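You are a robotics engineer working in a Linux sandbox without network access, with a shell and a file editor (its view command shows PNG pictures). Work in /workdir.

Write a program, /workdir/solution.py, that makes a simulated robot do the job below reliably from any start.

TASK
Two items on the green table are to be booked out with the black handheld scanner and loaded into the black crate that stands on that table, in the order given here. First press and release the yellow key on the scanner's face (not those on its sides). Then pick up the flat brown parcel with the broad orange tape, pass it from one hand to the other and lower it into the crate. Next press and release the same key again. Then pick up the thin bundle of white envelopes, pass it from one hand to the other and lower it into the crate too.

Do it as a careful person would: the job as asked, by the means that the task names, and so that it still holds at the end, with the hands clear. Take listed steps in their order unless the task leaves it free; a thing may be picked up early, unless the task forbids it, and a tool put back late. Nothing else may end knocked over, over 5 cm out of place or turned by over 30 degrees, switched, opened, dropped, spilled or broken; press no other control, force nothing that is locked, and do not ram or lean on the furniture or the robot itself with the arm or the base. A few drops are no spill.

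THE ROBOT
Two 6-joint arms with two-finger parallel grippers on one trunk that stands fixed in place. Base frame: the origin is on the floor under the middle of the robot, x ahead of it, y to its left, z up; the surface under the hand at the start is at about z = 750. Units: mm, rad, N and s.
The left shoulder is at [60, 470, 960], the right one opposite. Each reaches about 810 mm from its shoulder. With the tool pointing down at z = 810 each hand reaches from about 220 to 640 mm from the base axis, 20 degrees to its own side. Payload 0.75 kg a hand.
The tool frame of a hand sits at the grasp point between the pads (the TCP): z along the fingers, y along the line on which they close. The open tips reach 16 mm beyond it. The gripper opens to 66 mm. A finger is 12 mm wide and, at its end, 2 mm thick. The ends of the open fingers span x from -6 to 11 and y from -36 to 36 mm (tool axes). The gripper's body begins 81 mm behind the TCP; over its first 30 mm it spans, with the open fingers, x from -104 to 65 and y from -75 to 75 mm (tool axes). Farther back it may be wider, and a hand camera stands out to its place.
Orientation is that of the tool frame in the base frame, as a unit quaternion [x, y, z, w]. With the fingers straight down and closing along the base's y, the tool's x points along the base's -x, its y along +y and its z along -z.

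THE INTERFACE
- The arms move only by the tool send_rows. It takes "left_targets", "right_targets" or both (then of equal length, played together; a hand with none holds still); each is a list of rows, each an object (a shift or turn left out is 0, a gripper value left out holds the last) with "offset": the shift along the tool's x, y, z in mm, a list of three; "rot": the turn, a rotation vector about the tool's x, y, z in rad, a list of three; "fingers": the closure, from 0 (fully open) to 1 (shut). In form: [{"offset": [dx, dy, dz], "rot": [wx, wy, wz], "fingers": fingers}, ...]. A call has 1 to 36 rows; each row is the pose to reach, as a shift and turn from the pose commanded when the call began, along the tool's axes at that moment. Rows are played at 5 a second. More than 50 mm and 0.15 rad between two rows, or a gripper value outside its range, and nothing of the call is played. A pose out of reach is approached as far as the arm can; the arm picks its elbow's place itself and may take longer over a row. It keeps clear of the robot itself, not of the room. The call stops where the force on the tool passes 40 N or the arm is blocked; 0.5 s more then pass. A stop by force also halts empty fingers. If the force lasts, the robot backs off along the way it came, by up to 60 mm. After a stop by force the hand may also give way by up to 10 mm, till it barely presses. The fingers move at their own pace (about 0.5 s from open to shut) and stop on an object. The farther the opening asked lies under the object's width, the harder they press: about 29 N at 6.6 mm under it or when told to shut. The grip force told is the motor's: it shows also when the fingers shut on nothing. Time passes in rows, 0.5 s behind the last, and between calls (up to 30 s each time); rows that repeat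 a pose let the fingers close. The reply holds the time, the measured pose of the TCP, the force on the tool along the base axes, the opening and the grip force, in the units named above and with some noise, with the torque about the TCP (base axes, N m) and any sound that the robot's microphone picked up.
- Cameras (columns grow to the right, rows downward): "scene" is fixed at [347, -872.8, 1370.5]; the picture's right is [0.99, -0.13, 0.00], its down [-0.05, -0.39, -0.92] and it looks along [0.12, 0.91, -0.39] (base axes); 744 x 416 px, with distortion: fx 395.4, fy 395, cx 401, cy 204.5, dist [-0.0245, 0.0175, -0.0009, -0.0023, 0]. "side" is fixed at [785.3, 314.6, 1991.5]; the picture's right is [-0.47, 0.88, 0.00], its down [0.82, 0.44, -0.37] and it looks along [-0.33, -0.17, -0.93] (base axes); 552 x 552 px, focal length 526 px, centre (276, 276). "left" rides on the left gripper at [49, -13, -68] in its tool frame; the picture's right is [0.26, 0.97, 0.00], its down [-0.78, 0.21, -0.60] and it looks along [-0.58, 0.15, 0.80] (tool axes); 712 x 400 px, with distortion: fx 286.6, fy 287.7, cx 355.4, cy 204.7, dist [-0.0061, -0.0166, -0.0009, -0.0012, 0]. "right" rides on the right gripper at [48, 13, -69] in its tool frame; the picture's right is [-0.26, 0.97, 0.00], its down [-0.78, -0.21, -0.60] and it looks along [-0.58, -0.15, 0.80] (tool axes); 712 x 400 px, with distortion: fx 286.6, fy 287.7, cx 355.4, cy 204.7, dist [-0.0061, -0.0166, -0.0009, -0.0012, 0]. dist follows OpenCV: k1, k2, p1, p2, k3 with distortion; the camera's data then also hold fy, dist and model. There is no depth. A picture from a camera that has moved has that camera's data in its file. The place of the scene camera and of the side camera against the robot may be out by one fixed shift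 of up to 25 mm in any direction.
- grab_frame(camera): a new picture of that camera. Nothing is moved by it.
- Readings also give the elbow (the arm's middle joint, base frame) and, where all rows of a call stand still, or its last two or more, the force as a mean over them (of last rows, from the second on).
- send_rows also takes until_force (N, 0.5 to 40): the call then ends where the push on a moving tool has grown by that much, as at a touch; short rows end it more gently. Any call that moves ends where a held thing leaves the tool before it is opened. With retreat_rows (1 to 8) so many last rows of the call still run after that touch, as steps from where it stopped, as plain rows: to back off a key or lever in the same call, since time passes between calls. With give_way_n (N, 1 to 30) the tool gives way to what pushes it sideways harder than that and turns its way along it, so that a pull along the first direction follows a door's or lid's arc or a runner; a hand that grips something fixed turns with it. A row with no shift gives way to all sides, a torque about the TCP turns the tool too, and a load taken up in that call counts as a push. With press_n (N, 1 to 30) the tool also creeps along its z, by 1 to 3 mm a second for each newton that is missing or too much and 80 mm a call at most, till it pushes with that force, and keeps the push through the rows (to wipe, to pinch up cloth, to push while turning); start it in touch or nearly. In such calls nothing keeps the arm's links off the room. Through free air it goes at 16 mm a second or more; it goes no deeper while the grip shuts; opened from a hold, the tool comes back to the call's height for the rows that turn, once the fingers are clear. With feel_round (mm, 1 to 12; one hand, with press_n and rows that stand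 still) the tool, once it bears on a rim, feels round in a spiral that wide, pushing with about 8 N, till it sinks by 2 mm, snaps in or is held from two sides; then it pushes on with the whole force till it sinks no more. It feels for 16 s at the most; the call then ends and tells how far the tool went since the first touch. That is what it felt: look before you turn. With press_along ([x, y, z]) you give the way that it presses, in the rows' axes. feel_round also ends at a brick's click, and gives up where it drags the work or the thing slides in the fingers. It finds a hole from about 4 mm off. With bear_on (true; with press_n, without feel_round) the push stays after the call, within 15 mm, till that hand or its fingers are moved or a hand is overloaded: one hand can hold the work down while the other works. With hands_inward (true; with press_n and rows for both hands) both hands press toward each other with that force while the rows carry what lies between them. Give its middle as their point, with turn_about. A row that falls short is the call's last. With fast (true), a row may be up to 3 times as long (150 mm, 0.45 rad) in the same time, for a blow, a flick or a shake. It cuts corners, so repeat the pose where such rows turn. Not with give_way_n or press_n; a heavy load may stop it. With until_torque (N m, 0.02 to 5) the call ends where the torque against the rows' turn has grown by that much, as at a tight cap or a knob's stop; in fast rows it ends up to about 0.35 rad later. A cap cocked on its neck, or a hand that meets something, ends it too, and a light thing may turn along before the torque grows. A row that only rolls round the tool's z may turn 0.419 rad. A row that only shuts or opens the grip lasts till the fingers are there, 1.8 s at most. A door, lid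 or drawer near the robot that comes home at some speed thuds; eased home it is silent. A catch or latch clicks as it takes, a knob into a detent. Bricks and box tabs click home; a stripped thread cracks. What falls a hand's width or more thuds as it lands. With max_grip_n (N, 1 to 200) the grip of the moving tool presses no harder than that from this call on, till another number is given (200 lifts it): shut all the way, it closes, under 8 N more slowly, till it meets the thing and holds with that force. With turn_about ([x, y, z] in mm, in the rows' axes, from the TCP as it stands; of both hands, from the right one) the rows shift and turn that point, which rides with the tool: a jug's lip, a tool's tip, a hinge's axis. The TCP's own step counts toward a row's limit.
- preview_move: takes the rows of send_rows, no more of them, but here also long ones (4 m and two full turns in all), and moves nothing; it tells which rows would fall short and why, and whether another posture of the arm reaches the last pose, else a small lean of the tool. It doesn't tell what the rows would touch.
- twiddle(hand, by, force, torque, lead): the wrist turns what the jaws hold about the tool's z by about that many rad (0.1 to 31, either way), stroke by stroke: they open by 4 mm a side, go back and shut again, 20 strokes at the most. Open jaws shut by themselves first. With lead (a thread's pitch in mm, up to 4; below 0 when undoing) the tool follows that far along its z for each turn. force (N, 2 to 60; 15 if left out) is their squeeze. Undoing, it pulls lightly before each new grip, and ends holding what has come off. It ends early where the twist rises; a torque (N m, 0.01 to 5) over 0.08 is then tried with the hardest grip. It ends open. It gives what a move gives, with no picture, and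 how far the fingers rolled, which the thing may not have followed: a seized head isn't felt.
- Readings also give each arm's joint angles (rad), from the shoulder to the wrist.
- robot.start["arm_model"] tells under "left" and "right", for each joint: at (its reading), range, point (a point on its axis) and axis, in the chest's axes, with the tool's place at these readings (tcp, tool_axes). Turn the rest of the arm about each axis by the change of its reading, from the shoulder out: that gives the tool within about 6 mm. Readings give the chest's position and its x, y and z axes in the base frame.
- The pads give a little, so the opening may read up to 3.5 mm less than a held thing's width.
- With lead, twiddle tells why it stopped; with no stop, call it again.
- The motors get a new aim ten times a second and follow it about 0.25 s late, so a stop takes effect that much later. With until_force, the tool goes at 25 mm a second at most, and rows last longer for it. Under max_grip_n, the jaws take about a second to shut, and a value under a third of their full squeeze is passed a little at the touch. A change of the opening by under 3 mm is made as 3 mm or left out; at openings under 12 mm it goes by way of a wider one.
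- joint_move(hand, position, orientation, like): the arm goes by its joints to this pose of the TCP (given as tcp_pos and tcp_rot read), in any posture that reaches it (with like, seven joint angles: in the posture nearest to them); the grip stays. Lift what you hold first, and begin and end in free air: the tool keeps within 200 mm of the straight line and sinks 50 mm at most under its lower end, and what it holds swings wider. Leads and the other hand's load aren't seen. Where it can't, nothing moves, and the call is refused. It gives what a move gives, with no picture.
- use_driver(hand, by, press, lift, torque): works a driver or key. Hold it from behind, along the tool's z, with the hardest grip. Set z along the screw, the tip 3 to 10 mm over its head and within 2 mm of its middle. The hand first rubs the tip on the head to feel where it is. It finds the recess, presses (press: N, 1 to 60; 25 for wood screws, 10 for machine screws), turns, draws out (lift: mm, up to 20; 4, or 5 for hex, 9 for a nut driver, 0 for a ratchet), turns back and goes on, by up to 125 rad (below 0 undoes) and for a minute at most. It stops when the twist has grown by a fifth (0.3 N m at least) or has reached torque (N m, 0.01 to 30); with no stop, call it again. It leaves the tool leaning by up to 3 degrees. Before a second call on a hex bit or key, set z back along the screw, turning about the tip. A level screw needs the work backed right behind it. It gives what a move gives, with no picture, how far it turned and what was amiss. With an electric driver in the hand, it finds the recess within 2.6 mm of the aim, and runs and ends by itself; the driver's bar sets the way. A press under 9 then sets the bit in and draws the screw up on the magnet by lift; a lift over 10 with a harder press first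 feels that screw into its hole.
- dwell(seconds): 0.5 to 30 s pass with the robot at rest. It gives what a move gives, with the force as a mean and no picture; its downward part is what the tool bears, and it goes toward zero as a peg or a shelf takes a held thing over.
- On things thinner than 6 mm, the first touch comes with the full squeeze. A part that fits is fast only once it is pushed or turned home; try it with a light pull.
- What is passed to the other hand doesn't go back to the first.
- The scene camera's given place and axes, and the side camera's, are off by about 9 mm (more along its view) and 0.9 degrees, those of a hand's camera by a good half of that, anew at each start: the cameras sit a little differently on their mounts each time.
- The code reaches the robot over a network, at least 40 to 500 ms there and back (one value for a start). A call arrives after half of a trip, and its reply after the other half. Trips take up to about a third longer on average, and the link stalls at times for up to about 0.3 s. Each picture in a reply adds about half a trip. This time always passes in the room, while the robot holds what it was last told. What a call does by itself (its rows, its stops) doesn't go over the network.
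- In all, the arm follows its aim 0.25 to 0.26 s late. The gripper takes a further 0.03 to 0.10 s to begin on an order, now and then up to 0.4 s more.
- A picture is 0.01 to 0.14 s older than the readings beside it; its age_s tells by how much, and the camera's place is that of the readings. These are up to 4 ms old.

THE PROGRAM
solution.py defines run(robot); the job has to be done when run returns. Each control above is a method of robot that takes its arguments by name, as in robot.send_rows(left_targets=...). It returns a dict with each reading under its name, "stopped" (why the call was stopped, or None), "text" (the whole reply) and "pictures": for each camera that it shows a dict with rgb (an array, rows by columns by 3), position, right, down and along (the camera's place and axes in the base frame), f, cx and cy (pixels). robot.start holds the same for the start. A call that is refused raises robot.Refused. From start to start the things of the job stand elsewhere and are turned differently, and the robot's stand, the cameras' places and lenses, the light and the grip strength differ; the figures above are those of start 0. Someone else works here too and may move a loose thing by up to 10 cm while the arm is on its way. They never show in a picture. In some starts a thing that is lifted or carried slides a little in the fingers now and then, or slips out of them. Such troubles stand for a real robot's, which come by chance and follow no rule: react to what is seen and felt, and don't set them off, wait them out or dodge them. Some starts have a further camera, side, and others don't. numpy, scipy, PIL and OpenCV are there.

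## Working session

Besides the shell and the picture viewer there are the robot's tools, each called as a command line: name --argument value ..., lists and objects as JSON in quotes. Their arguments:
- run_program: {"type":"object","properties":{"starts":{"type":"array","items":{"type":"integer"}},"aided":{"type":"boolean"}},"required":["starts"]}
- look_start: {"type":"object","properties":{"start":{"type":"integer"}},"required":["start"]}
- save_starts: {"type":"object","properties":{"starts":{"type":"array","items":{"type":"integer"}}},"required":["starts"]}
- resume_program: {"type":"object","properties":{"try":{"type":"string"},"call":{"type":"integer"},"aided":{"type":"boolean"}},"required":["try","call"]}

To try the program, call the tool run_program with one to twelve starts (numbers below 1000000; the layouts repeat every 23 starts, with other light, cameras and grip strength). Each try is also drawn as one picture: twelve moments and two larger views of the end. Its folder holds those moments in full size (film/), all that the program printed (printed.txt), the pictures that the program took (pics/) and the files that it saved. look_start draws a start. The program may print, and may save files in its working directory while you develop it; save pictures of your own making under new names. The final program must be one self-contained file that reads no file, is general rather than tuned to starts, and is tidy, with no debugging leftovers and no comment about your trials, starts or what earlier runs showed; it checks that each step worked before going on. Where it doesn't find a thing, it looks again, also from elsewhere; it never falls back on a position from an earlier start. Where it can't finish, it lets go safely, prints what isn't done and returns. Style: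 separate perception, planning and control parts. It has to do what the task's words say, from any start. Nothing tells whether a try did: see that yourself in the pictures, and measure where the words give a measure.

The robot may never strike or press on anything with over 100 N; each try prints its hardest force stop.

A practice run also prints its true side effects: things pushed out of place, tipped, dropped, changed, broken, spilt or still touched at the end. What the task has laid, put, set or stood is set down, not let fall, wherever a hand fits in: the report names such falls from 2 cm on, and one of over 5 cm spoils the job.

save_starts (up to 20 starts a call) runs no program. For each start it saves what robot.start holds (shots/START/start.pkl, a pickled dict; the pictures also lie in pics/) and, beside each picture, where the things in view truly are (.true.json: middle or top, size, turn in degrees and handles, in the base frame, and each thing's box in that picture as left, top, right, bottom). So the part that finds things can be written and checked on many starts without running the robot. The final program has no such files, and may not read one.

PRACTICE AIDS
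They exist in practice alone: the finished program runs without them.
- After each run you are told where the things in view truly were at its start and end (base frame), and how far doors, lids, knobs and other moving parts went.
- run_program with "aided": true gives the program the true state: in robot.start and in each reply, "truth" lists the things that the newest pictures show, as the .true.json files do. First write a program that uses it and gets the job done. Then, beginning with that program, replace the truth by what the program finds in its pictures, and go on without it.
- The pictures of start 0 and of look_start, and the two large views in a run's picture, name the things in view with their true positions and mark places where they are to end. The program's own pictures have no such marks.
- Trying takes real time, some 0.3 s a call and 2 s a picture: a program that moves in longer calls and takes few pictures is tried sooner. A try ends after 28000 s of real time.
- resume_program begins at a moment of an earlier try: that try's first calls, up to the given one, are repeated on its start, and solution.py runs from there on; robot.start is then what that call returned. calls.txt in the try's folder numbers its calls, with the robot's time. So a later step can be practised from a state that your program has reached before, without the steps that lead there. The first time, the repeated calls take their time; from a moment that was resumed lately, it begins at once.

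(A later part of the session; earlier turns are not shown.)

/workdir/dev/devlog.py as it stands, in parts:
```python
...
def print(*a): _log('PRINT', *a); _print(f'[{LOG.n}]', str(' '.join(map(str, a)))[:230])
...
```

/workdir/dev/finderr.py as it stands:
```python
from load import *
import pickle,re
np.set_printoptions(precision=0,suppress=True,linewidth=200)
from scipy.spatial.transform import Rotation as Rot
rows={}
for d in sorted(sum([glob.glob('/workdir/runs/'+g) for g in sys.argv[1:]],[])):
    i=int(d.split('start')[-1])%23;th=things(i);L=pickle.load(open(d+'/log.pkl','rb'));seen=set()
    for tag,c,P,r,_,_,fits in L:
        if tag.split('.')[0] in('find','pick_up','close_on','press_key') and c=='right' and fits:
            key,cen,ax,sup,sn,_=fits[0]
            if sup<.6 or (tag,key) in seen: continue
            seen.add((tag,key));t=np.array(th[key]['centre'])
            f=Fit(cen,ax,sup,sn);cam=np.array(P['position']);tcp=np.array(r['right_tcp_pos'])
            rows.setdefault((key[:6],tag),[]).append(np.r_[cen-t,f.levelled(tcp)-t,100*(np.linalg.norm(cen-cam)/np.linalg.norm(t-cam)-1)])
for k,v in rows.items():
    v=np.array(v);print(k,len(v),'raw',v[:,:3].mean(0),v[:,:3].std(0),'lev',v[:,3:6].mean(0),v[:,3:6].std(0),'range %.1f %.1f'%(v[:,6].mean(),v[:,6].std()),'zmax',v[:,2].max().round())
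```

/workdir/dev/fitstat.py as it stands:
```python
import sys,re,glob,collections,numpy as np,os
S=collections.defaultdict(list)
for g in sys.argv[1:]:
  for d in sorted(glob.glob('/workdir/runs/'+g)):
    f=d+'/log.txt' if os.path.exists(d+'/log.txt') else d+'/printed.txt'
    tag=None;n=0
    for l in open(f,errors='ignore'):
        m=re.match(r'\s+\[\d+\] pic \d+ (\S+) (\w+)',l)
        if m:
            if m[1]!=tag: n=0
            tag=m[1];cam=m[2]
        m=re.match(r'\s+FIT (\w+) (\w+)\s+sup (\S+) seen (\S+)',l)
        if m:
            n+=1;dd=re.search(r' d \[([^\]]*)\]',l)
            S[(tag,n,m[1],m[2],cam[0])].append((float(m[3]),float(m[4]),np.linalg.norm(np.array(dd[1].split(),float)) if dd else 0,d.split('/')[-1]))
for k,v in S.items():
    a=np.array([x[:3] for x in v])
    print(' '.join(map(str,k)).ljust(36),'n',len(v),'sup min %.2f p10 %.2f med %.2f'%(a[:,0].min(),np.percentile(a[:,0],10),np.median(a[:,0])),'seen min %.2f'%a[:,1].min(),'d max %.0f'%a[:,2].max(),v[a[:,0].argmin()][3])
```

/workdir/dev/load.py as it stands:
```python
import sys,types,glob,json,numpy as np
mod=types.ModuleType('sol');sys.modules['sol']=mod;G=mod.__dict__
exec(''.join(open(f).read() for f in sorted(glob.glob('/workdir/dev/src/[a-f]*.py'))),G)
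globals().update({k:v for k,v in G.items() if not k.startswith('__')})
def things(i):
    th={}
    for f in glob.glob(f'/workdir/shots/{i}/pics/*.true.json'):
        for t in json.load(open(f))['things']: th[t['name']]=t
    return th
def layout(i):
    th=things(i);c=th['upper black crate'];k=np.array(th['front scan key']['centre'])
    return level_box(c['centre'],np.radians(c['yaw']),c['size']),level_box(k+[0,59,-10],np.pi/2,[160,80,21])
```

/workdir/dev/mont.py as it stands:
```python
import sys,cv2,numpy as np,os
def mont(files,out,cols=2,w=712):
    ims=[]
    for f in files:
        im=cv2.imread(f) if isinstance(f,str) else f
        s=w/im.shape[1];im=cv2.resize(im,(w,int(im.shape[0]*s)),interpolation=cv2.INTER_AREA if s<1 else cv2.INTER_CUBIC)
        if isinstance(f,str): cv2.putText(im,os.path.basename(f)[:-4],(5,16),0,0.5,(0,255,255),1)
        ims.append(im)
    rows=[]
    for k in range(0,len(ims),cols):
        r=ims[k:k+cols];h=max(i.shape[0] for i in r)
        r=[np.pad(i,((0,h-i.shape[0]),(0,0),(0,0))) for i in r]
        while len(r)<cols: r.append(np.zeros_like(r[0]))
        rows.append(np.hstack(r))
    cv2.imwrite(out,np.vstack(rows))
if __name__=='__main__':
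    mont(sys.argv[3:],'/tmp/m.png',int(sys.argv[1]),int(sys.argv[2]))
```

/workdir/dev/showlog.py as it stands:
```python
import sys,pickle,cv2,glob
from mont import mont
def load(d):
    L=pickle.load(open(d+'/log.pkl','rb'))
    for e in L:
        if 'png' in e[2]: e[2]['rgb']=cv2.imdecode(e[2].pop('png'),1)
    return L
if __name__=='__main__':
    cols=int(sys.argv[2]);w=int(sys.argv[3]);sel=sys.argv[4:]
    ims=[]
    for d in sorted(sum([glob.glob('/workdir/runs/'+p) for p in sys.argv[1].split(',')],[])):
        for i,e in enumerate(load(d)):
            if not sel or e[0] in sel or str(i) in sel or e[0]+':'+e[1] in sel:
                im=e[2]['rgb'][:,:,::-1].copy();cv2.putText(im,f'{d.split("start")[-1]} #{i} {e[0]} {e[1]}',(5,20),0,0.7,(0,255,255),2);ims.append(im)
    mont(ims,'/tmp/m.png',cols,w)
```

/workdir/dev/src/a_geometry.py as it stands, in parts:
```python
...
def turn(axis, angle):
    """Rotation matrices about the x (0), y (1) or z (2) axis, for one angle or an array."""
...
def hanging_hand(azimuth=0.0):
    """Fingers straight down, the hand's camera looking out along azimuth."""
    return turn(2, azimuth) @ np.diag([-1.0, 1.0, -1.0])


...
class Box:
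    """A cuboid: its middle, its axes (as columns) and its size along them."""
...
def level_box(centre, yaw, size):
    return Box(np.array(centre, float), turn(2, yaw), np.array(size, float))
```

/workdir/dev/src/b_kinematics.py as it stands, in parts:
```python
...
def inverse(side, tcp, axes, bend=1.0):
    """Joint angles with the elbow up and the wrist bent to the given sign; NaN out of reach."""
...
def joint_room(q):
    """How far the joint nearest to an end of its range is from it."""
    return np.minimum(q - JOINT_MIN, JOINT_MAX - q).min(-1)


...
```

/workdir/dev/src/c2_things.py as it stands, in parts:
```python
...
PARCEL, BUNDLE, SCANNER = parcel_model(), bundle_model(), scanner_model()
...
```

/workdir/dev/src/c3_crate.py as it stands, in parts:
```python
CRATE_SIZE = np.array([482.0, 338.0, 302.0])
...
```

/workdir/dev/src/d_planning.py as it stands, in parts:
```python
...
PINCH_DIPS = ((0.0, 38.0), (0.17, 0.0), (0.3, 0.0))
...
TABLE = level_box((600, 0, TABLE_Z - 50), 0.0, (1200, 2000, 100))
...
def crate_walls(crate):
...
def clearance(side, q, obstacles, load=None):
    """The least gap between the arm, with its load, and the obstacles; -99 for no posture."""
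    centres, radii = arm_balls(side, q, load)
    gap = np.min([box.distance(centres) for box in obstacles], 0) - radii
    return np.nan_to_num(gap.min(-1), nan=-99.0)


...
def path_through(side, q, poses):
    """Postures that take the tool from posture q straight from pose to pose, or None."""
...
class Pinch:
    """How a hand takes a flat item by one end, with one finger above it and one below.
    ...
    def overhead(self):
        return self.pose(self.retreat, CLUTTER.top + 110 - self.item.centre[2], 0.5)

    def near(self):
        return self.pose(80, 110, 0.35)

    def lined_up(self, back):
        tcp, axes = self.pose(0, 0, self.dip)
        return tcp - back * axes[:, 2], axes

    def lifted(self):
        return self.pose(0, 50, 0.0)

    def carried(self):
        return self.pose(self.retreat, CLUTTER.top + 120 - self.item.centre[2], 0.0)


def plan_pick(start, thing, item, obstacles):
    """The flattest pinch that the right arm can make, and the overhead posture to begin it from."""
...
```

```bash
cd /workdir/dev; head -30 ../runs/034_start2017/log.txt; ls ../runs/034_start2017/pics; cat devlog.py; python audit.py '034_*'; python fitstat.py '034_*'; python finderr.py '034_*'
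```

```text
[1] 1.2 find_crate joint l p=[305.2, 464.5, 1165.4] F=[-1.6, 0.6, -6.4] w=66.0 
[2] 7.2 find_crate send_ l p=[290.4, 337.3, 1417.9] F=[0.5, -0.8, -8.0] w=66.0 
  [3] pic 4 find_crate left
      FIT search_crate upper  sup 0.88 seen 0.88 [633.  283.8 899. ] yaw -76 up [0.4 0.9]
      CRATE [636.6 292.2 901. ] -76.4
[4] 16.9 find_crate send_ l p=[333.6, 370.7, 1379.8] F=[0.5, 0.4, 13.0] w=66.0 
[5] 18.0 find_crate joint r p=[312.4, -464.4, 1158.7] F=[-11.5, -0.8, -11.3] w=66.0 
[6] 23.1 find_crate send_ r p=[458.5, -214.3, 1264.1] F=[-10.8, -8.6, -12.2] w=66.0 
  [7] pic 5 find_crate right
      FIT search_crate upper  sup 0.80 seen 0.89 [601.6 319.6 911.1] yaw -72 up [ 1.3 -0.9]
[8] 31.9 find.s send_ r p=[300.5, -170.0, 1159.9] F=[-10.2, -14.8, -16.4] w=66.0 
  [9] pic 6 find.s right
      FIT search front  sup 1.00 seen 0.98 [ 422.2 -113.2  767.6] yaw 93 up [ 0.8 -1.2]
[10] 37.3 press_key send_ r p=[423.6, -117.2, 930.1] F=[3.5, 4.1, 5.9] w=66.0 
  [11] pic 7 press_key right
      FIT fit_near front  sup 1.00 seen 0.99 [ 445.8 -136.7  767.6] yaw 90 up [ 2.  -2.5] d [ 23.6 -23.5  -0.1]
[12] 39.6 press_key send_ r p=[445.6, -141.4, 851.9] F=[2.7, 4.1, 5.9] w=66.0 
  [13] pic 8 press_key right
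      FIT fit_near front  sup 1.00 seen 0.99 [ 453.4 -141.8  769.7] yaw 89 up [ 2.5 -2.6] d [ 7.6 -5.1  2.1]
[14] 42.0 press_key send_ r p=[449.4, -144.5, 811.4] F=[-8.6, -8.1, 2.6] w=66.0 
  [15] pic 9 press_key right
      FIT fit_near front  sup 1.00 seen 0.99 [ 455.7 -144.5  769.3] yaw 88 up [ 2.7 -2.4] d [ 2.3 -2.7 -0.4]
[16] 44.2 press_key send_ r p=[452.8, -143.4, 794.3] F=[2.1, 3.0, 5.7] w=0.0 
[17] 45.3 press_key send_ r p=[451.0, -142.9, 789.2] F=[4.9, 2.7, 5.6] w=0.0 
[18] 46.4 press_key send_ r p=[450.1, -142.5, 786.1] F=[3.0, 2.0, 7.3] w=0.0 
[19] 47.4 press_key send_ r p=[450.3, -142.2, 785.1] F=[0.1, -0.3, 8.1] w=0.0 {'heard': 'click'}
[20] 48.5 press_key send_ r p=[465.8, -125.1, 883.9] F=[-0.2, -0.2, -5.1] w=0.0 
[21] 52.8 press_key send_ r p=[299.3, -168.7, 1159.6] F=[0.8, -2.3, -8.8] w=66.0 
[22] 54.0 find.p send_ r p=[299.6, -169.1, 1160.2] F=[12.6, 15.5, 12.7] w=66.0 
  [23] pic 10 find.p right
000_left.json
000_left.png
000_right.json
000_right.png
000_scene.json
000_scene.png
000_side.json
000_side.png
004_left.json
004_left.png
010_right.json
010_right.png
013_right.json
013_right.png
016_right.json
016_right.png
018_right.json
018_right.png
020_right.json
020_right.png
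031_right.json
031_right.png
035_right.json
035_right.png
038_right.json
038_right.png
047_left.json
047_left.png
050_left.json
050_left.png
052_left.json
052_left.png
063_right.json
063_right.png
076_left.json
076_left.png
080_right.json
080_right.png
082_right.json
082_right.png
085_right.json
085_right.png
087_right.json
087_right.png
100_right.json
100_right.png


# ---- development only: logging proxy ----
import pickle, time, sys
_out = open('log.txt', 'w')
_print = print
def _log(*a): _print(*a, file=_out, flush=True)
np.set_printoptions(precision=1, suppress=True, linewidth=200)
def _tag():
    f = sys._getframe(1); out = []
    while f:
        if isinstance(f.f_locals.get('self'), Job) or f.f_code.co_name in ('close_on', 'guide_down'):
            out.append(f)
        f = f.f_back
    if not out: return 'start'
    th = [g.f_locals['thing'].name[4] for g in out if isinstance(g.f_locals.get('thing'), Thing)]
    return out[0].f_code.co_name + ('.' + th[0] if th else '')
class Logged:
    def __init__(s, robot):
        s.robot = robot; s.start = robot.start; s.Refused = robot.Refused; s.log = []; s.last = robot.start
        s.truth = {}; s.n = 0; s.see(robot.start); s.fits = []; s.calls = []
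        for c, P in robot.start['pictures'].items(): s.keep(c, P, robot.start)
    def keep(s, c, P, r):
        P = dict(P); P['png'] = cv2.imencode('.png', P.pop('rgb'))[1]
        s.log.append((_tag(), c, P, {k: v for k, v in s.last.items() if k not in ('pictures', 'truth', 'text')}, r.get('truth'), dict(s.truth), []))
    def see(s, r):
        for t in r.get('truth') or []:
            o = s.truth.get(t['name'])
            if o and (np.linalg.norm(np.subtract(o['centre'], t['centre'])) > 2 or abs(o.get('yaw', 0) - t.get('yaw', 0)) > 1):
                _log('      moved', t['name'][:12], o['centre'], '->', t['centre'], t.get('yaw'), t.get('tilt'), t.get('foot_top_z'))
            s.truth[t['name']] = t
    def grab_frame(s, camera):
        s.n += 1
        r = s.robot.grab_frame(camera=camera); _log(f'  [{s.n}] pic {len(s.log)} {_tag()} {camera}'); s.see(r); s.keep(camera, r['pictures'][camera], r); return r
    def __getattr__(s, name):
        def f(**kw):
            s.n += 1
            try: r = getattr(s.robot, name)(**kw)
            except s.Refused as e:
                _log(f'[{s.n}] REFUSED', name, str(e)[:300]); raise
            s.last = r
            hands = [kw['hand']] if 'hand' in kw else [h for h in ('left', 'right') if h + '_targets' in kw] or ['left', 'right']
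            ex = {k: str(v)[:260] for k, v in r.items() if not k.startswith(('left', 'right', 'chest', 'text', 'truth', 'pictures', 'clock', 'stopped in')) and v}
            for h in hands:
                _log(f"[{s.n}] {r['clock']:.1f} {_tag()} {name[:5]} {h[0]} p={r[h+'_tcp_pos']} F={r[h+'_wrist_force']} w={r[h+'_width']}", ex or '')
            s.see(r); return r
        return f
    def save(s): pickle.dump(s.log, open('log.pkl', 'wb'))
_depth = [0]
def _wrap(name, fn):
    def g(view, *a, **k):
        _depth[0] += 1
        try: fit = fn(view, *a, **k)
        finally: _depth[0] -= 1
        if _depth[0] == 0:
            out = CRATE_OUTLINE if name == 'search_crate' else getattr(a[0], 'outline', a[0])
            key = {id(PARCEL.outline): 'orange-taped parcel', id(BUNDLE.outline): 'bundle of envelopes', id(SCANNER.outline): 'front scan key', id(CRATE_OUTLINE): 'upper black crate'}.get(id(out))
            if key and fit is None: _log('      FIT', name, key[:6], None)
            elif key:
                t = LOG.truth.get(key); prior = a[1] if name == 'fit_near' else None
                _log('      FIT', name, key[:6], f'sup {fit.support:.2f} seen {fit.seen:.2f}', fit.centre, 'yaw', round(np.degrees(azimuth_of(fit.axes[:, 0]))), 'up', np.degrees(fit.axes[:2, 2]),
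                      *(('d', fit.centre - prior.centre) if prior else ()), *(('err', fit.centre - t['centre']) if t else ()))
                LOG.log[-1][6].append((key, fit.centre, fit.axes, fit.support, fit.seen, prior and (prior.centre, prior.axes, a[2])))
        return fit
    return g
for _n in ('fit_near', 'search', 'search_crate'): globals()[_n] = _wrap(_n, globals()[_n])
def _show(name, fn):
    def g(*a, **k):
        r = fn(*a, **k)
        if name == 'plan_pick': _log('      PLAN pick dip', np.degrees(r[0].dip), r[1] * 10)
        if name == 'plan_dip': _log('      PLAN dip', r)
        if name == 'plan_set_down': _log('      PLAN down rest', r.resting.centre, round(np.degrees(r.resting.yaw)), 'touch', r.touch[0], 'finish', r.finish[0], 'q', r.route[-1] * 10)
        if name == 'stood_on_table':
            t = LOG.truth.get('upper black crate')
            _log('      CRATE', r.centre, round(np.degrees(r.yaw), 1), *(('err', r.centre[:2] - t['centre'][:2], round((np.degrees(r.yaw) - t['yaw'] + 90) % 180 - 90, 1)) if t else ()))
        return r
    return g
for _n in ('plan_pick', 'plan_dip', 'plan_set_down', 'stood_on_table'): globals()[_n] = _show(_n, globals()[_n])
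def print(*a): _log('PRINT', *a); _print(f'[{LOG.n}]', str(' '.join(map(str, a)))[:230])
_run = run
def run(robot):
    global LOG
    LOG = Logged(robot)
    try: _run(LOG)
    except Exception as e:
        import traceback; _log(traceback.format_exc()); _print('CRASH', repr(e)[:200], [(f.name, f.lineno) for f in traceback.extract_tb(e.__traceback__)[-3:]])
    finally: LOG.save()
034_start2013 | clk 1,1 | touch2
034_start2014 | clk 1,1 | touch3
034_start2015 | clk 1,1 | touch2
034_start2016 | clk 1,1 | touch2
034_start2017 | clk 1,1 | touch1
034_start2018 | clk 1,1 | touch1
034_start2019 | clk 1,1 | touch2
034_start2020 | clk 2,1 | touch2
034_start2021 | clk 1,1 | touch2
034_start2022 | clk 1,1,2 | touch1
034_start2023 | clk 1,1,1 | touch2
034_start2024 | clk 1,1 | touch1
find_crate 1 search_crate upper l    n 12 sup min 0.68 p10 0.79 med 0.86 seen min 0.70 d max 0 034_start2024
find_crate 2 search_crate upper r    n 11 sup min 0.72 p10 0.74 med 0.84 seen min 0.75 d max 0 034_start2015
find.s 1 search front r              n 24 sup min 0.96 p10 0.99 med 1.00 seen min 0.81 d max 0 034_start2023
press_key 1 fit_near front r         n 24 sup min 1.00 p10 1.00 med 1.00 seen min 0.85 d max 35 034_start2013
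press_key 2 fit_near front r         n 24 sup min 1.00 p10 1.00 med 1.00 seen min 0.91 d max 10 034_start2013
press_key 3 fit_near front r         n 24 sup min 1.00 p10 1.00 med 1.00 seen min 0.96 d max 4 034_start2013
find.p 1 search orange r             n 12 sup min 0.82 p10 0.82 med 0.84 seen min 0.65 d max 0 034_start2022
pick_up.p 1 fit_near orange r        n 12 sup min 0.69 p10 0.70 med 0.73 seen min 0.69 d max 62 034_start2020
close_on.p 1 fit_near orange r       n 12 sup min 0.58 p10 0.63 med 0.69 seen min 0.58 d max 11 034_start2024
hand_over.p 1 fit_near orange l      n 12 sup min 0.68 p10 0.71 med 0.78 seen min 0.80 d max 33 034_start2016
hand_over.p 2 fit_near orange l      n 12 sup min 0.66 p10 0.66 med 0.69 seen min 0.78 d max 13 034_start2021
close_on.p 1 fit_near orange l       n 12 sup min 0.58 p10 0.61 med 0.73 seen min 0.67 d max 11 034_start2023
recheck_crate.p 1 fit_near upper r   n 12 sup min 0.63 p10 0.66 med 0.80 seen min 0.73 d max 4 034_start2015
seen_in_crate.p 1 search orange l    n 12 sup min 0.88 p10 0.89 med 0.92 seen min 0.79 d max 0 034_start2014
find.e 1 search bundle r             n 12 sup min 0.78 p10 0.84 med 0.90 seen min 0.51 d max 0 034_start2017
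pick_up.e 1 fit_near bundle r        n 11 sup min 0.75 p10 0.82 med 0.98 seen min 0.41 d max 46 034_start2024
close_on.e 1 fit_near bundle r       n 11 sup min 0.79 p10 0.93 med 0.95 seen min 0.54 d max 8 034_start2014
hand_over.e 1 fit_near bundle l      n 11 sup min 0.69 p10 0.69 med 0.76 seen min 0.89 d max 43 034_start2014
hand_over.e 2 fit_near bundle l      n 11 sup min 0.70 p10 0.75 med 0.80 seen min 0.70 d max 13 034_start2024
close_on.e 1 fit_near bundle l       n 11 sup min 0.31 p10 0.33 med 0.55 seen min 0.62 d max 4 034_start2014
recheck_crate.e 1 fit_near upper r   n 11 sup min 0.66 p10 0.75 med 0.82 seen min 0.73 d max 4 034_start2015
seen_in_crate.e 1 search bundle l    n 11 sup min 0.91 p10 0.94 med 0.97 seen min 0.90 d max 0 034_start2022
find.e 2 search bundle r             n 1 sup min 0.30 p10 0.30 med 0.30 seen min 0.80 d max 0 034_start2016
find.e 3 search bundle r             n 1 sup min 0.99 p10 0.99 med 0.99 seen min 0.99 d max 0 034_start2016
find.p 2 search orange r             n 1 sup min 0.77 p10 0.77 med 0.77 seen min 0.79 d max 0 034_start2018
find_crate 2 search_crate upper l    n 1 sup min 0.77 p10 0.77 med 0.77 seen min 0.78 d max 0 034_start2024
find_crate 3 search_crate upper r    n 1 sup min 0.75 p10 0.75 med 0.75 seen min 0.85 d max 0 034_start2024
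('front ', 'find.s') 12 raw [-6. -0.  9.] [17. 13.  5.] lev [-5.  0. 10.] [15. 12.  5.] range -2.1 0.7 zmax 18.0
('front ', 'press_key') 12 raw [-2. -1.  2.] [7. 5. 2.] lev [-1. -0.  3.] [4. 3. 2.] range -1.2 0.6 zmax 6.0
('orange', 'find.p') 12 raw [ 0. -2. -5.] [9. 8. 8.] lev [ 6. -1. -5.] [4. 4. 5.] range 1.3 0.6 zmax 11.0
('orange', 'pick_up.p') 12 raw [ 1. -1.  2.] [16.  2. 14.] lev [4. 0. 2.] [12.  5.  7.] range -0.0 1.6 zmax 25.0
('orange', 'close_on.p') 11 raw [ 4. -2.  1.] [14.  7. 12.] lev [ 4. -2.  2.] [14.  7.  6.] range -0.4 2.0 zmax 20.0
('bundle', 'find.e') 12 raw [-11.   2.   1.] [14. 16. 18.] lev [-16.   2.  -5.] [12. 13. 12.] range -1.5 2.0 zmax 24.0
('bundle', 'pick_up.e') 11 raw [-1.  2. -1.] [ 4. 17. 11.] lev [-1.  2. -1.] [ 5. 18.  6.] range -0.1 3.1 zmax 19.0
('bundle', 'close_on.e') 11 raw [-0.  3. -0.] [ 5. 19.  8.] lev [-0.  3. -0.] [ 5. 19.  4.] range -0.3 2.6 zmax 15.0
```

```bash
cd /workdir/dev; cat tc2.py; python tc2.py 034_start2017:22; python - <<'E'
from load import *
th=things(2017%23)
for k,t in th.items(): print(k,t['centre'],t.get('yaw'))
E
```

```text
"""tc2.py RUN:idx ...  -> /tmp/m.png with fits drawn through the calibrated camera"""
import sys,glob,numpy as np,cv2
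from showlog import load
from mont import mont
import types;mod=types.ModuleType('sol');sys.modules['sol']=mod;G=mod.__dict__
exec(''.join(open(f).read() for f in sorted(glob.glob('/workdir/dev/src/[a-f]*.py'))),G)
def views(run,upto=999):
    L=load('/workdir/runs/'+run);cams={s:G['HandCamera'](s) for s in('left','right')};out=[]
    for e in L[:upto+1]:
        s=e[1]
        if s in cams:
            q=np.delete(e[3][s+'_joint angles'],2);out.append((e,cams[s].view(e[2],*G['forward'](s,q),e[3][s+'_width'])))
        else: out.append((e,G['View'].of(e[2])))
    return out
OUT={'upper':G['CRATE_OUTLINE'],'orang':G['PARCEL'].outline,'bundl':G['BUNDLE'].outline,'front':G['SCANNER'].outline}
def draw(im,v,out,c,ax,col=(0,255,0)):
    px=G['trace'](v,out,c[None],ax[None])[0][0]
    for p in px[np.isfinite(px[:,0])]: cv2.circle(im,(int(p[0]),int(p[1])),1,col,-1)
if __name__=='__main__':
    ims=[]
    for a in sys.argv[1:]:
        run,idx=a.split(':');V=views(run)
        for i,(e,v) in enumerate(V):
            if str(i) in idx.split(',') or e[0]+'/'+e[1][0] in idx.split(','):
                im=e[2]['rgb'][:,:,::-1].copy()
                for key,c,ax,sup,seen,_ in e[6]: draw(im,v,OUT[key[:5]],c,ax)
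                cv2.putText(im,f'{run[9:]} #{i} {e[0]} {e[1]}',(5,20),0,0.7,(0,255,255),2);ims.append(im)
    mont(ims,'/tmp/m.png',2,640)
front scan key [460.0, -139.0, 770.0] None
orange-taped parcel [380.0, -350.0, 890.0] -90.0
upper black crate [635.0, 310.0, 901.0] 107.0
bundle of envelopes [666.0, -120.0, 848.0] 0.0
small upright parcel [380.0, -350.0, 812.0] -90.0
big parcel [658.0, -388.0, 988.0] -66.0
```

View /tmp/m.png

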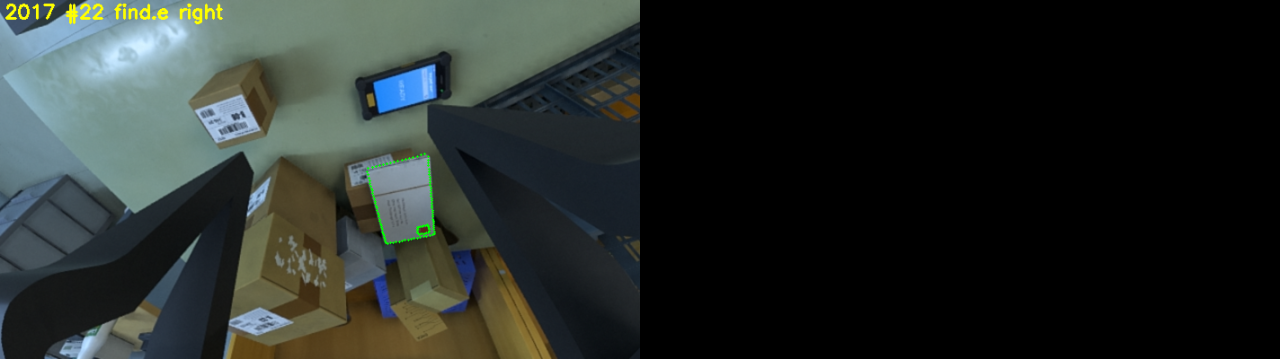

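```bash
cd /workdir/dev; python - <<'E'
from load import *
crate=level_box((636.6,292.2,901),np.radians(-76.4),CRATE_SIZE)
sc=Box(np.array([454,-144,769.])+turn(2,np.radians(88))@[59,0,-10.5],turn(2,np.radians(88)),SCANNER.size)
obst=[TABLE,sc]+crate_walls(crate)
q0=inverse("right",np.array([300.,-170,1160]),hanging_hand(0))
for z in (810.6,820,830,848):
    item=Box(np.array([642.8,-79.9,z]),turn(2,np.radians(3)),BUNDLE.size)
    try: p,o=plan_pick(q0,BUNDLE,item,obst); print(z,p.dip,p.retreat)
    except Trouble as t: print(z,t)
    for dip,_ in PINCH_DIPS:
        p=Pinch("right",BUNDLE,item,np.radians(45),dip,110)
        for bend in (1,-1):
            o=inverse("right",*p.overhead(),bend)
            path=None if np.isnan(o[0]) else path_through("right",o,[p.near(),p.lined_up(65),p.lined_up(0),p.lifted(),p.carried()])
            if path is not None: print('   ',dip,bend,[round(clearance("right",path,[b]).min()) for b in obst],joint_room(path).min().round(2),np.abs(path[:,[3,5]]).max().round(2),np.abs(path[:,4]).min().round(2))
E
for s in 2020 2022 2023; do echo == $s; grep -B2 -A1 click ../runs/034_start$s/log.txt | cut -c1-150; done
```

```text
810.6 the right hand cannot get at an end of the envelopes
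    0.0 -1 [-11, -30, 480, 53, 53, 322] 0.14 2.18 0.9
    0.17 -1 [3, -16, 480, 53, 53, 321] 0.23 2.18 0.9
    0.3 -1 [11, -8, 480, 53, 53, 317] 0.26 2.18 0.86
820 0.3 110
    0.0 -1 [-2, -21, 480, 53, 53, 322] 0.17 2.18 0.9
    0.17 -1 [12, -7, 480, 53, 53, 321] 0.25 2.18 0.9
    0.3 -1 [20, 1, 480, 53, 53, 317] 0.28 2.18 0.86
830 0.17 110
    0.0 -1 [8, -11, 480, 53, 53, 322] 0.19 2.18 0.9
    0.17 -1 [22, 3, 480, 53, 53, 321] 0.28 2.18 0.9
    0.3 -1 [30, 11, 480, 53, 53, 317] 0.31 2.18 0.85
848 0.17 110
    0.0 -1 [26, 7, 480, 53, 53, 322] 0.24 2.18 0.91
    0.17 -1 [40, 21, 480, 53, 53, 321] 0.32 2.18 0.91
    0.3 -1 [48, 29, 480, 53, 53, 317] 0.35 2.18 0.84
== 2020
[19] 43.3 press_key send_ r p=[456.6, -186.6, 787.9] F=[-7.0, -7.3, 5.4] w=0.0 
[20] 44.2 press_key send_ r p=[456.9, -186.4, 786.5] F=[-4.9, -5.8, 6.2] w=0.0 
[21] 45.1 press_key send_ r p=[457.6, -185.7, 785.5] F=[-4.2, -3.7, 6.6] w=0.0 {'heard': 'click, click'}
[22] 46.0 press_key send_ r p=[475.7, -169.2, 890.9] F=[4.5, 1.2, -4.6] w=0.0 
--
[73] 148.3 press_key send_ r p=[452.5, -185.6, 788.1] F=[-13.5, -10.4, 3.0] w=0.0 
[74] 149.2 press_key send_ r p=[452.6, -185.4, 786.9] F=[-10.1, -8.7, 5.0] w=0.0 
[75] 150.1 press_key send_ r p=[452.9, -184.9, 785.8] F=[-11.2, -9.2, 7.3] w=0.0 {'heard': 'click'}
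[76] 150.9 press_key send_ r p=[474.1, -168.5, 886.7] F=[-1.1, -0.6, -6.3] w=0.0 
== 2022
[17] 42.3 press_key send_ r p=[453.9, -135.4, 790.5] F=[2.1, 1.8, 5.9] w=0.0 
[18] 43.2 press_key send_ r p=[453.3, -136.0, 787.8] F=[-3.8, -6.1, 4.8] w=0.0 
[19] 44.1 press_key send_ r p=[453.6, -135.5, 786.9] F=[-1.9, -1.4, 6.0] w=0.0 {'heard': 'click'}
[20] 45.0 press_key send_ r p=[468.5, -121.8, 895.1] F=[6.2, 6.2, -2.8] w=0.0 {'heard': 'click'}
[21] 49.1 press_key send_ r p=[299.4, -169.7, 1159.9] F=[0.2, 0.0, -7.3] w=66.0 
--
[72] 152.0 press_key send_ r p=[451.1, -139.0, 789.9] F=[1.5, 1.3, 3.5] w=0.0 
[73] 152.9 press_key send_ r p=[450.6, -139.3, 787.2] F=[-1.8, -1.4, 5.4] w=0.0 
[74] 153.8 press_key send_ r p=[450.9, -139.0, 786.8] F=[1.4, 1.8, 7.3] w=0.0 {'heard': 'click, click'}
[75] 154.7 press_key send_ r p=[465.8, -124.5, 888.2] F=[2.0, 1.7, -4.1] w=0.0 
== 2023
[18] 47.5 press_key send_ r p=[455.7, -140.6, 786.6] F=[-5.1, -5.7, 5.5] w=0.0 
[19] 48.6 press_key send_ r p=[456.9, -139.2, 786.4] F=[1.9, 0.2, 6.0] w=0.0 
[20] 49.6 press_key send_ r p=[457.2, -139.0, 785.2] F=[-0.1, -2.3, 7.0] w=0.0 {'heard': 'click'}
[21] 50.7 press_key send_ r p=[472.1, -123.1, 882.8] F=[4.1, 2.5, -3.5] w=0.0 
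--
[74] 165.8 press_key send_ r p=[458.9, -134.4, 788.7] F=[-5.1, -5.9, 5.5] w=0.0 
[75] 166.9 press_key send_ r p=[458.8, -134.2, 786.7] F=[-6.4, -6.1, 5.1] w=0.0 
[76] 168.0 press_key send_ r p=[459.1, -134.0, 785.2] F=[-7.7, -8.6, 6.1] w=0.0 {'heard': 'click'}
[77] 169.1 press_key send_ r p=[476.8, -116.5, 884.3] F=[-1.2, -0.9, -6.4] w=0.0 {'heard': 'click'}
[78] 173.4 press_key send_ r p=[294.2, -168.6, 1166.4] F=[2.3, 1.8, -6.7] w=66.0 
```

```bash
cd /workdir/dev; cat t_key.py; cat audit.py; for r in 02[0-9] 03[0-4]; do :; done; for r in $(ls ../runs | cut -c1-3 | sort -u | tail -18); do echo "== $r"; python audit.py "${r}_*" 2>/dev/null | cut -c1-110 | awk -F'|' '{printf "%s;", $2}'; echo; done
```

```text
def _do(self):
    arm = self.right
    scanner = self.find(SCANNER)
    axes = axes0 = plan_key_hand(scanner)
    rnd = np.random.default_rng(1); off = np.zeros(3)
    def over_key(high):
        key = scanner.levelled(arm.pose[0] + arm.pose[1] @ FINGERTIPS)
        return key + off - axes @ FINGERTIPS + high * UP, axes
    arm.go(over_key(150))
    scanner = self.track(arm, SCANNER, scanner, 14, 0.05, .5)
    res = {}
    for rep in range(STYLE_REPS):
        for style in STYLES:
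            axes = hanging_hand((azimuth_of(scanner.axes[:, 0]) + 0.6) % np.pi - 0.6) @ {'D': turn(0, 0.2), 'G': turn(0, 0.32), 'H': turn(0, 0.2) @ turn(1, 0.15)}[style]
            off = rnd.uniform(-1, 1, 3)
            if arm.adrift: arm.swing(arm.q)
            arm.go(over_key(70), fingers=0)
            arm.go(over_key(32), step=10)
            scanner = self.track(arm, SCANNER, scanner, 3, 0.03, .5)
            LOG.log.clear()
            arm.go(over_key(11), step=7, fingers=1)
            c0 = self.rig.clicks
            arm.press_for_click(over_key(4), over_key(-25))
            c1 = self.rig.clicks
            if style == 'B':
                aim = straight_path('right', arm.aim, forward('right', arm.aim)[0] + 130 * UP, axes)[-1]
                arm.send(arm.rows([arm.aim, aim]), fast=True); arm.aim = aim
            else: arm.spring_up(130)
            c2 = self.rig.clicks
            res.setdefault(style, []).append(f"{c1 - c0}{c2 - c1}")
    print(' | '.join(k + ' ' + (','.join(x for x in res[k] if x != '10') or '-') for k in res))
Job.do = _do
STYLES, STYLE_REPS = 'DGH', 20
import sys,re,glob,pickle,numpy as np
from scipy.spatial.transform import Rotation as Rot
np.set_printoptions(precision=0,suppress=True)
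for d in sorted(sum([glob.glob('/workdir/runs/'+g) for g in sys.argv[1:]],[]),key=lambda s:(s.split('/')[-1][:3],int(s.split('start')[-1]))):
    T=open(d+'/log.txt').read().splitlines()
    out=[d.split('/')[-1]]
    out.append('clk '+','.join(str(l.count('click')) for l in T if 'click' in l and l.startswith('[')))
    out+= ['crate'+re.sub(r'\s+',' ',l.split('err')[1]) for l in T if 'CRATE' in l and 'err' in l][:1]
    out+= [l.split()[0]+l.split()[2]+':'+re.search(r"'heard': '([^']*)",l)[1] for l in T if "'heard'" in l and 'click' not in l]
    out+= [l.split()[0]+l.split()[2]+':STOP '+l.split("'stopped'")[1][22:70] for l in T if "'stopped'" in l and 'as much as was asked' not in l]
    out.append('touch%d'%sum('as much as was asked' in l for l in T))
    L=pickle.load(open(d+'/log.pkl','rb'))
    first={}
    for e in L:
        for n,t in e[5].items(): first.setdefault(n,t)
    far={}
    for e in L:
        for n,t in e[5].items():
            if n[:4] not in('oran','bund') and 'key' not in n: far[n]=max(far.get(n,0),np.linalg.norm(np.subtract(t['centre'],first[n]['centre'])))
    out+=[f'{n.split()[0]}+{v:.0f}' for n,v in far.items() if v>2.5]
    for name,th in (('orange-taped parcel',31),('bundle of envelopes',14)):
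        for h in ('right','left'):
            P=[]
            for e in L:
                r=e[3];t=[t for t in e[4] or [] if t['name']==name]
                if t and -5<r[h+'_width']-th<5 and (h=='left' or r['left_width']>60):
                    P.append((np.array(t[0]['centre'])-r[h+'_tcp_pos'])@Rot.from_quat(r[h+'_tcp_rot']).as_matrix())
            if P: out.append(f"{name[0]}{h[0]} "+'>'.join(','.join(f'{x:.0f}' for x in p) for p in (P[0],P[-1])))
    print(' | '.join(out))
== 016

== 017
 clk 1 ; clk 2 ;
== 018
 clk 1 ;
== 020
 clk 1,1,1,3 ;
== 021
 clk 1,4,1,1,1,4,1,4,1,3,1,4,1,4,1,1,4,1,4,1,1 ; clk 1,1,1,1,3,1,2,1,4,1,1,1,4,1,1,2 ;
== 022
 clk 1,1,1,1,1,1,1,1,2,1,1,2,1,1,1,1,2,1,1,1,1,1,1,1 ; clk 1,1,1,1,1,1,2,1,1,1,1,1,1,1,1,1,1,2,1,1,3 ;
== 023
 clk 1,1,1,3,1,1,1,1,1,1,2,1,1,2,2,1,1,1,1,1,2,1 ; clk 1,1,3,2,1,1,2,2,1,2,1,1,2,1,1,1,2,1 ;
== 024
 clk 1,1 ; clk 1,1 ; clk 1,1 ; clk 1,1 ;
== 025
 clk  ; clk 1,1 ; clk 1 ; clk 1,1 ; clk 1,1 ; clk 1,1 ; clk 1,1 ; clk 1,1 ; clk 1,1 ; clk 1,1 ;
== 026
 clk 1,1 ; clk 1,1 ; clk 1,2 ; clk 1,1,1 ; clk 4,1 ; clk 1,1 ; clk 1,1 ; clk 1,1,1 ;
== 027
 clk 1,1,1,2,1,1,1,1,1,1,1,1,1,1,1,1,1,4,1,1,1,1 ; clk 4,1,1,1,1,1,1,1,1,1,1,1,3 ; clk 3,1,1,1,2,1,2,1,1,1,1,2,1,1,1,1,1,1,1,4,1,1,1,1,1,1 ; clk 1,1,1,1,1,1,1,1,2,1,1,1,1,1,1,1,1,1,2,1,1,1,1,1,1,2 ;
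== 028
 clk 1,4,4,1,4,4,1 ;
== 029
 clk 1,1,2,1,1,1,4,4,1,1,1,3,1,1,1,1,1,1,3,1,1,1,1,1,1,2,1,1,1,1,1,1,2,1,1,1,1,1,1,1,2,1,1,1,4,4,; clk 1,1,2,1,1,1,1,1,1,2,2,1,1,1,3,1,2,1,1,1,1,1,1,2,1,1,1,1,1,1,2,1,1,1,1,1,1,1,4,1,1,1,1,1,1,1,; clk 1,1,2,1,1,1,1,1,1,4,1,1,1,1,1,1,1,1,1,1,1,1,1,2,1,1,1,1,1,1,2,1,1,1,1,1,1,2,2,1,1,1,1,1,2,1,; clk 1,1,2,1,1,1,1,1,1,1,2,1,1,1,1,3,1,1,1,1,1,1,1,2,2,1,1,1,1,1,1,2,1,1,1,2,1,1,2,1,1,1,1,1,1,2,;
== 030
 clk 1,1,1,1,1,1,1,1,1,1,1,1,1,1,1,1,1,1,1,1,1,1,1,1,1,1,1,1,1,1,1,1,1,1,1,1,1,1,1,1,1,1,1,1,1,1,1; clk 1,1,1,1,1,1,1,1,1,1,1,1,1,1,1,1,1,1,1,1,1,1,1,1,1,1,1,1,1,1,1,1,1,2,1,1,1,1,1,1,1,1,1,1,1,1,1; clk 1,1,1,1,1,1,1,2,1,1,1,1,1,1,1,2,1,1,1,1,1,1,1,1,1,1,1,1,1,1,1,1,1,1,1,1,1,1,1,1,1,1,1,1,1,1,1; clk 1,1,1,1,1,1,1,1,1,1,1,1,1,1,1,1,1,1,1,1,1,1,1,1,1,1,1,1,1,1,1,1,1,1,1,1,1,1,1,1,1,1,1,1,1,1,1;
== 031
 clk 1 ; clk 1 ; clk 1,1 ; clk 1,1 ;
== 032
 clk 1 ; clk 1,1,1 ;
== 033
 clk 1,1 ; clk 1,1 ; clk 1,1 ; clk 1,1 ; clk 1,1 ; clk 1,1,4,2 ; clk 1,1 ; clk 1,1 ; clk 1,1 ; clk 1,1 ; clk 1,1 ; clk 1,1 ;
== 034
 clk 1,1 ; clk 1,1 ; clk 1,1 ; clk 1,1 ; clk 1,1 ; clk 1,1 ; clk 1,1 ; clk 2,1 ; clk 1,1 ; clk 1,1,2 ; clk 1,1,1 ; clk 1,1 ;
```

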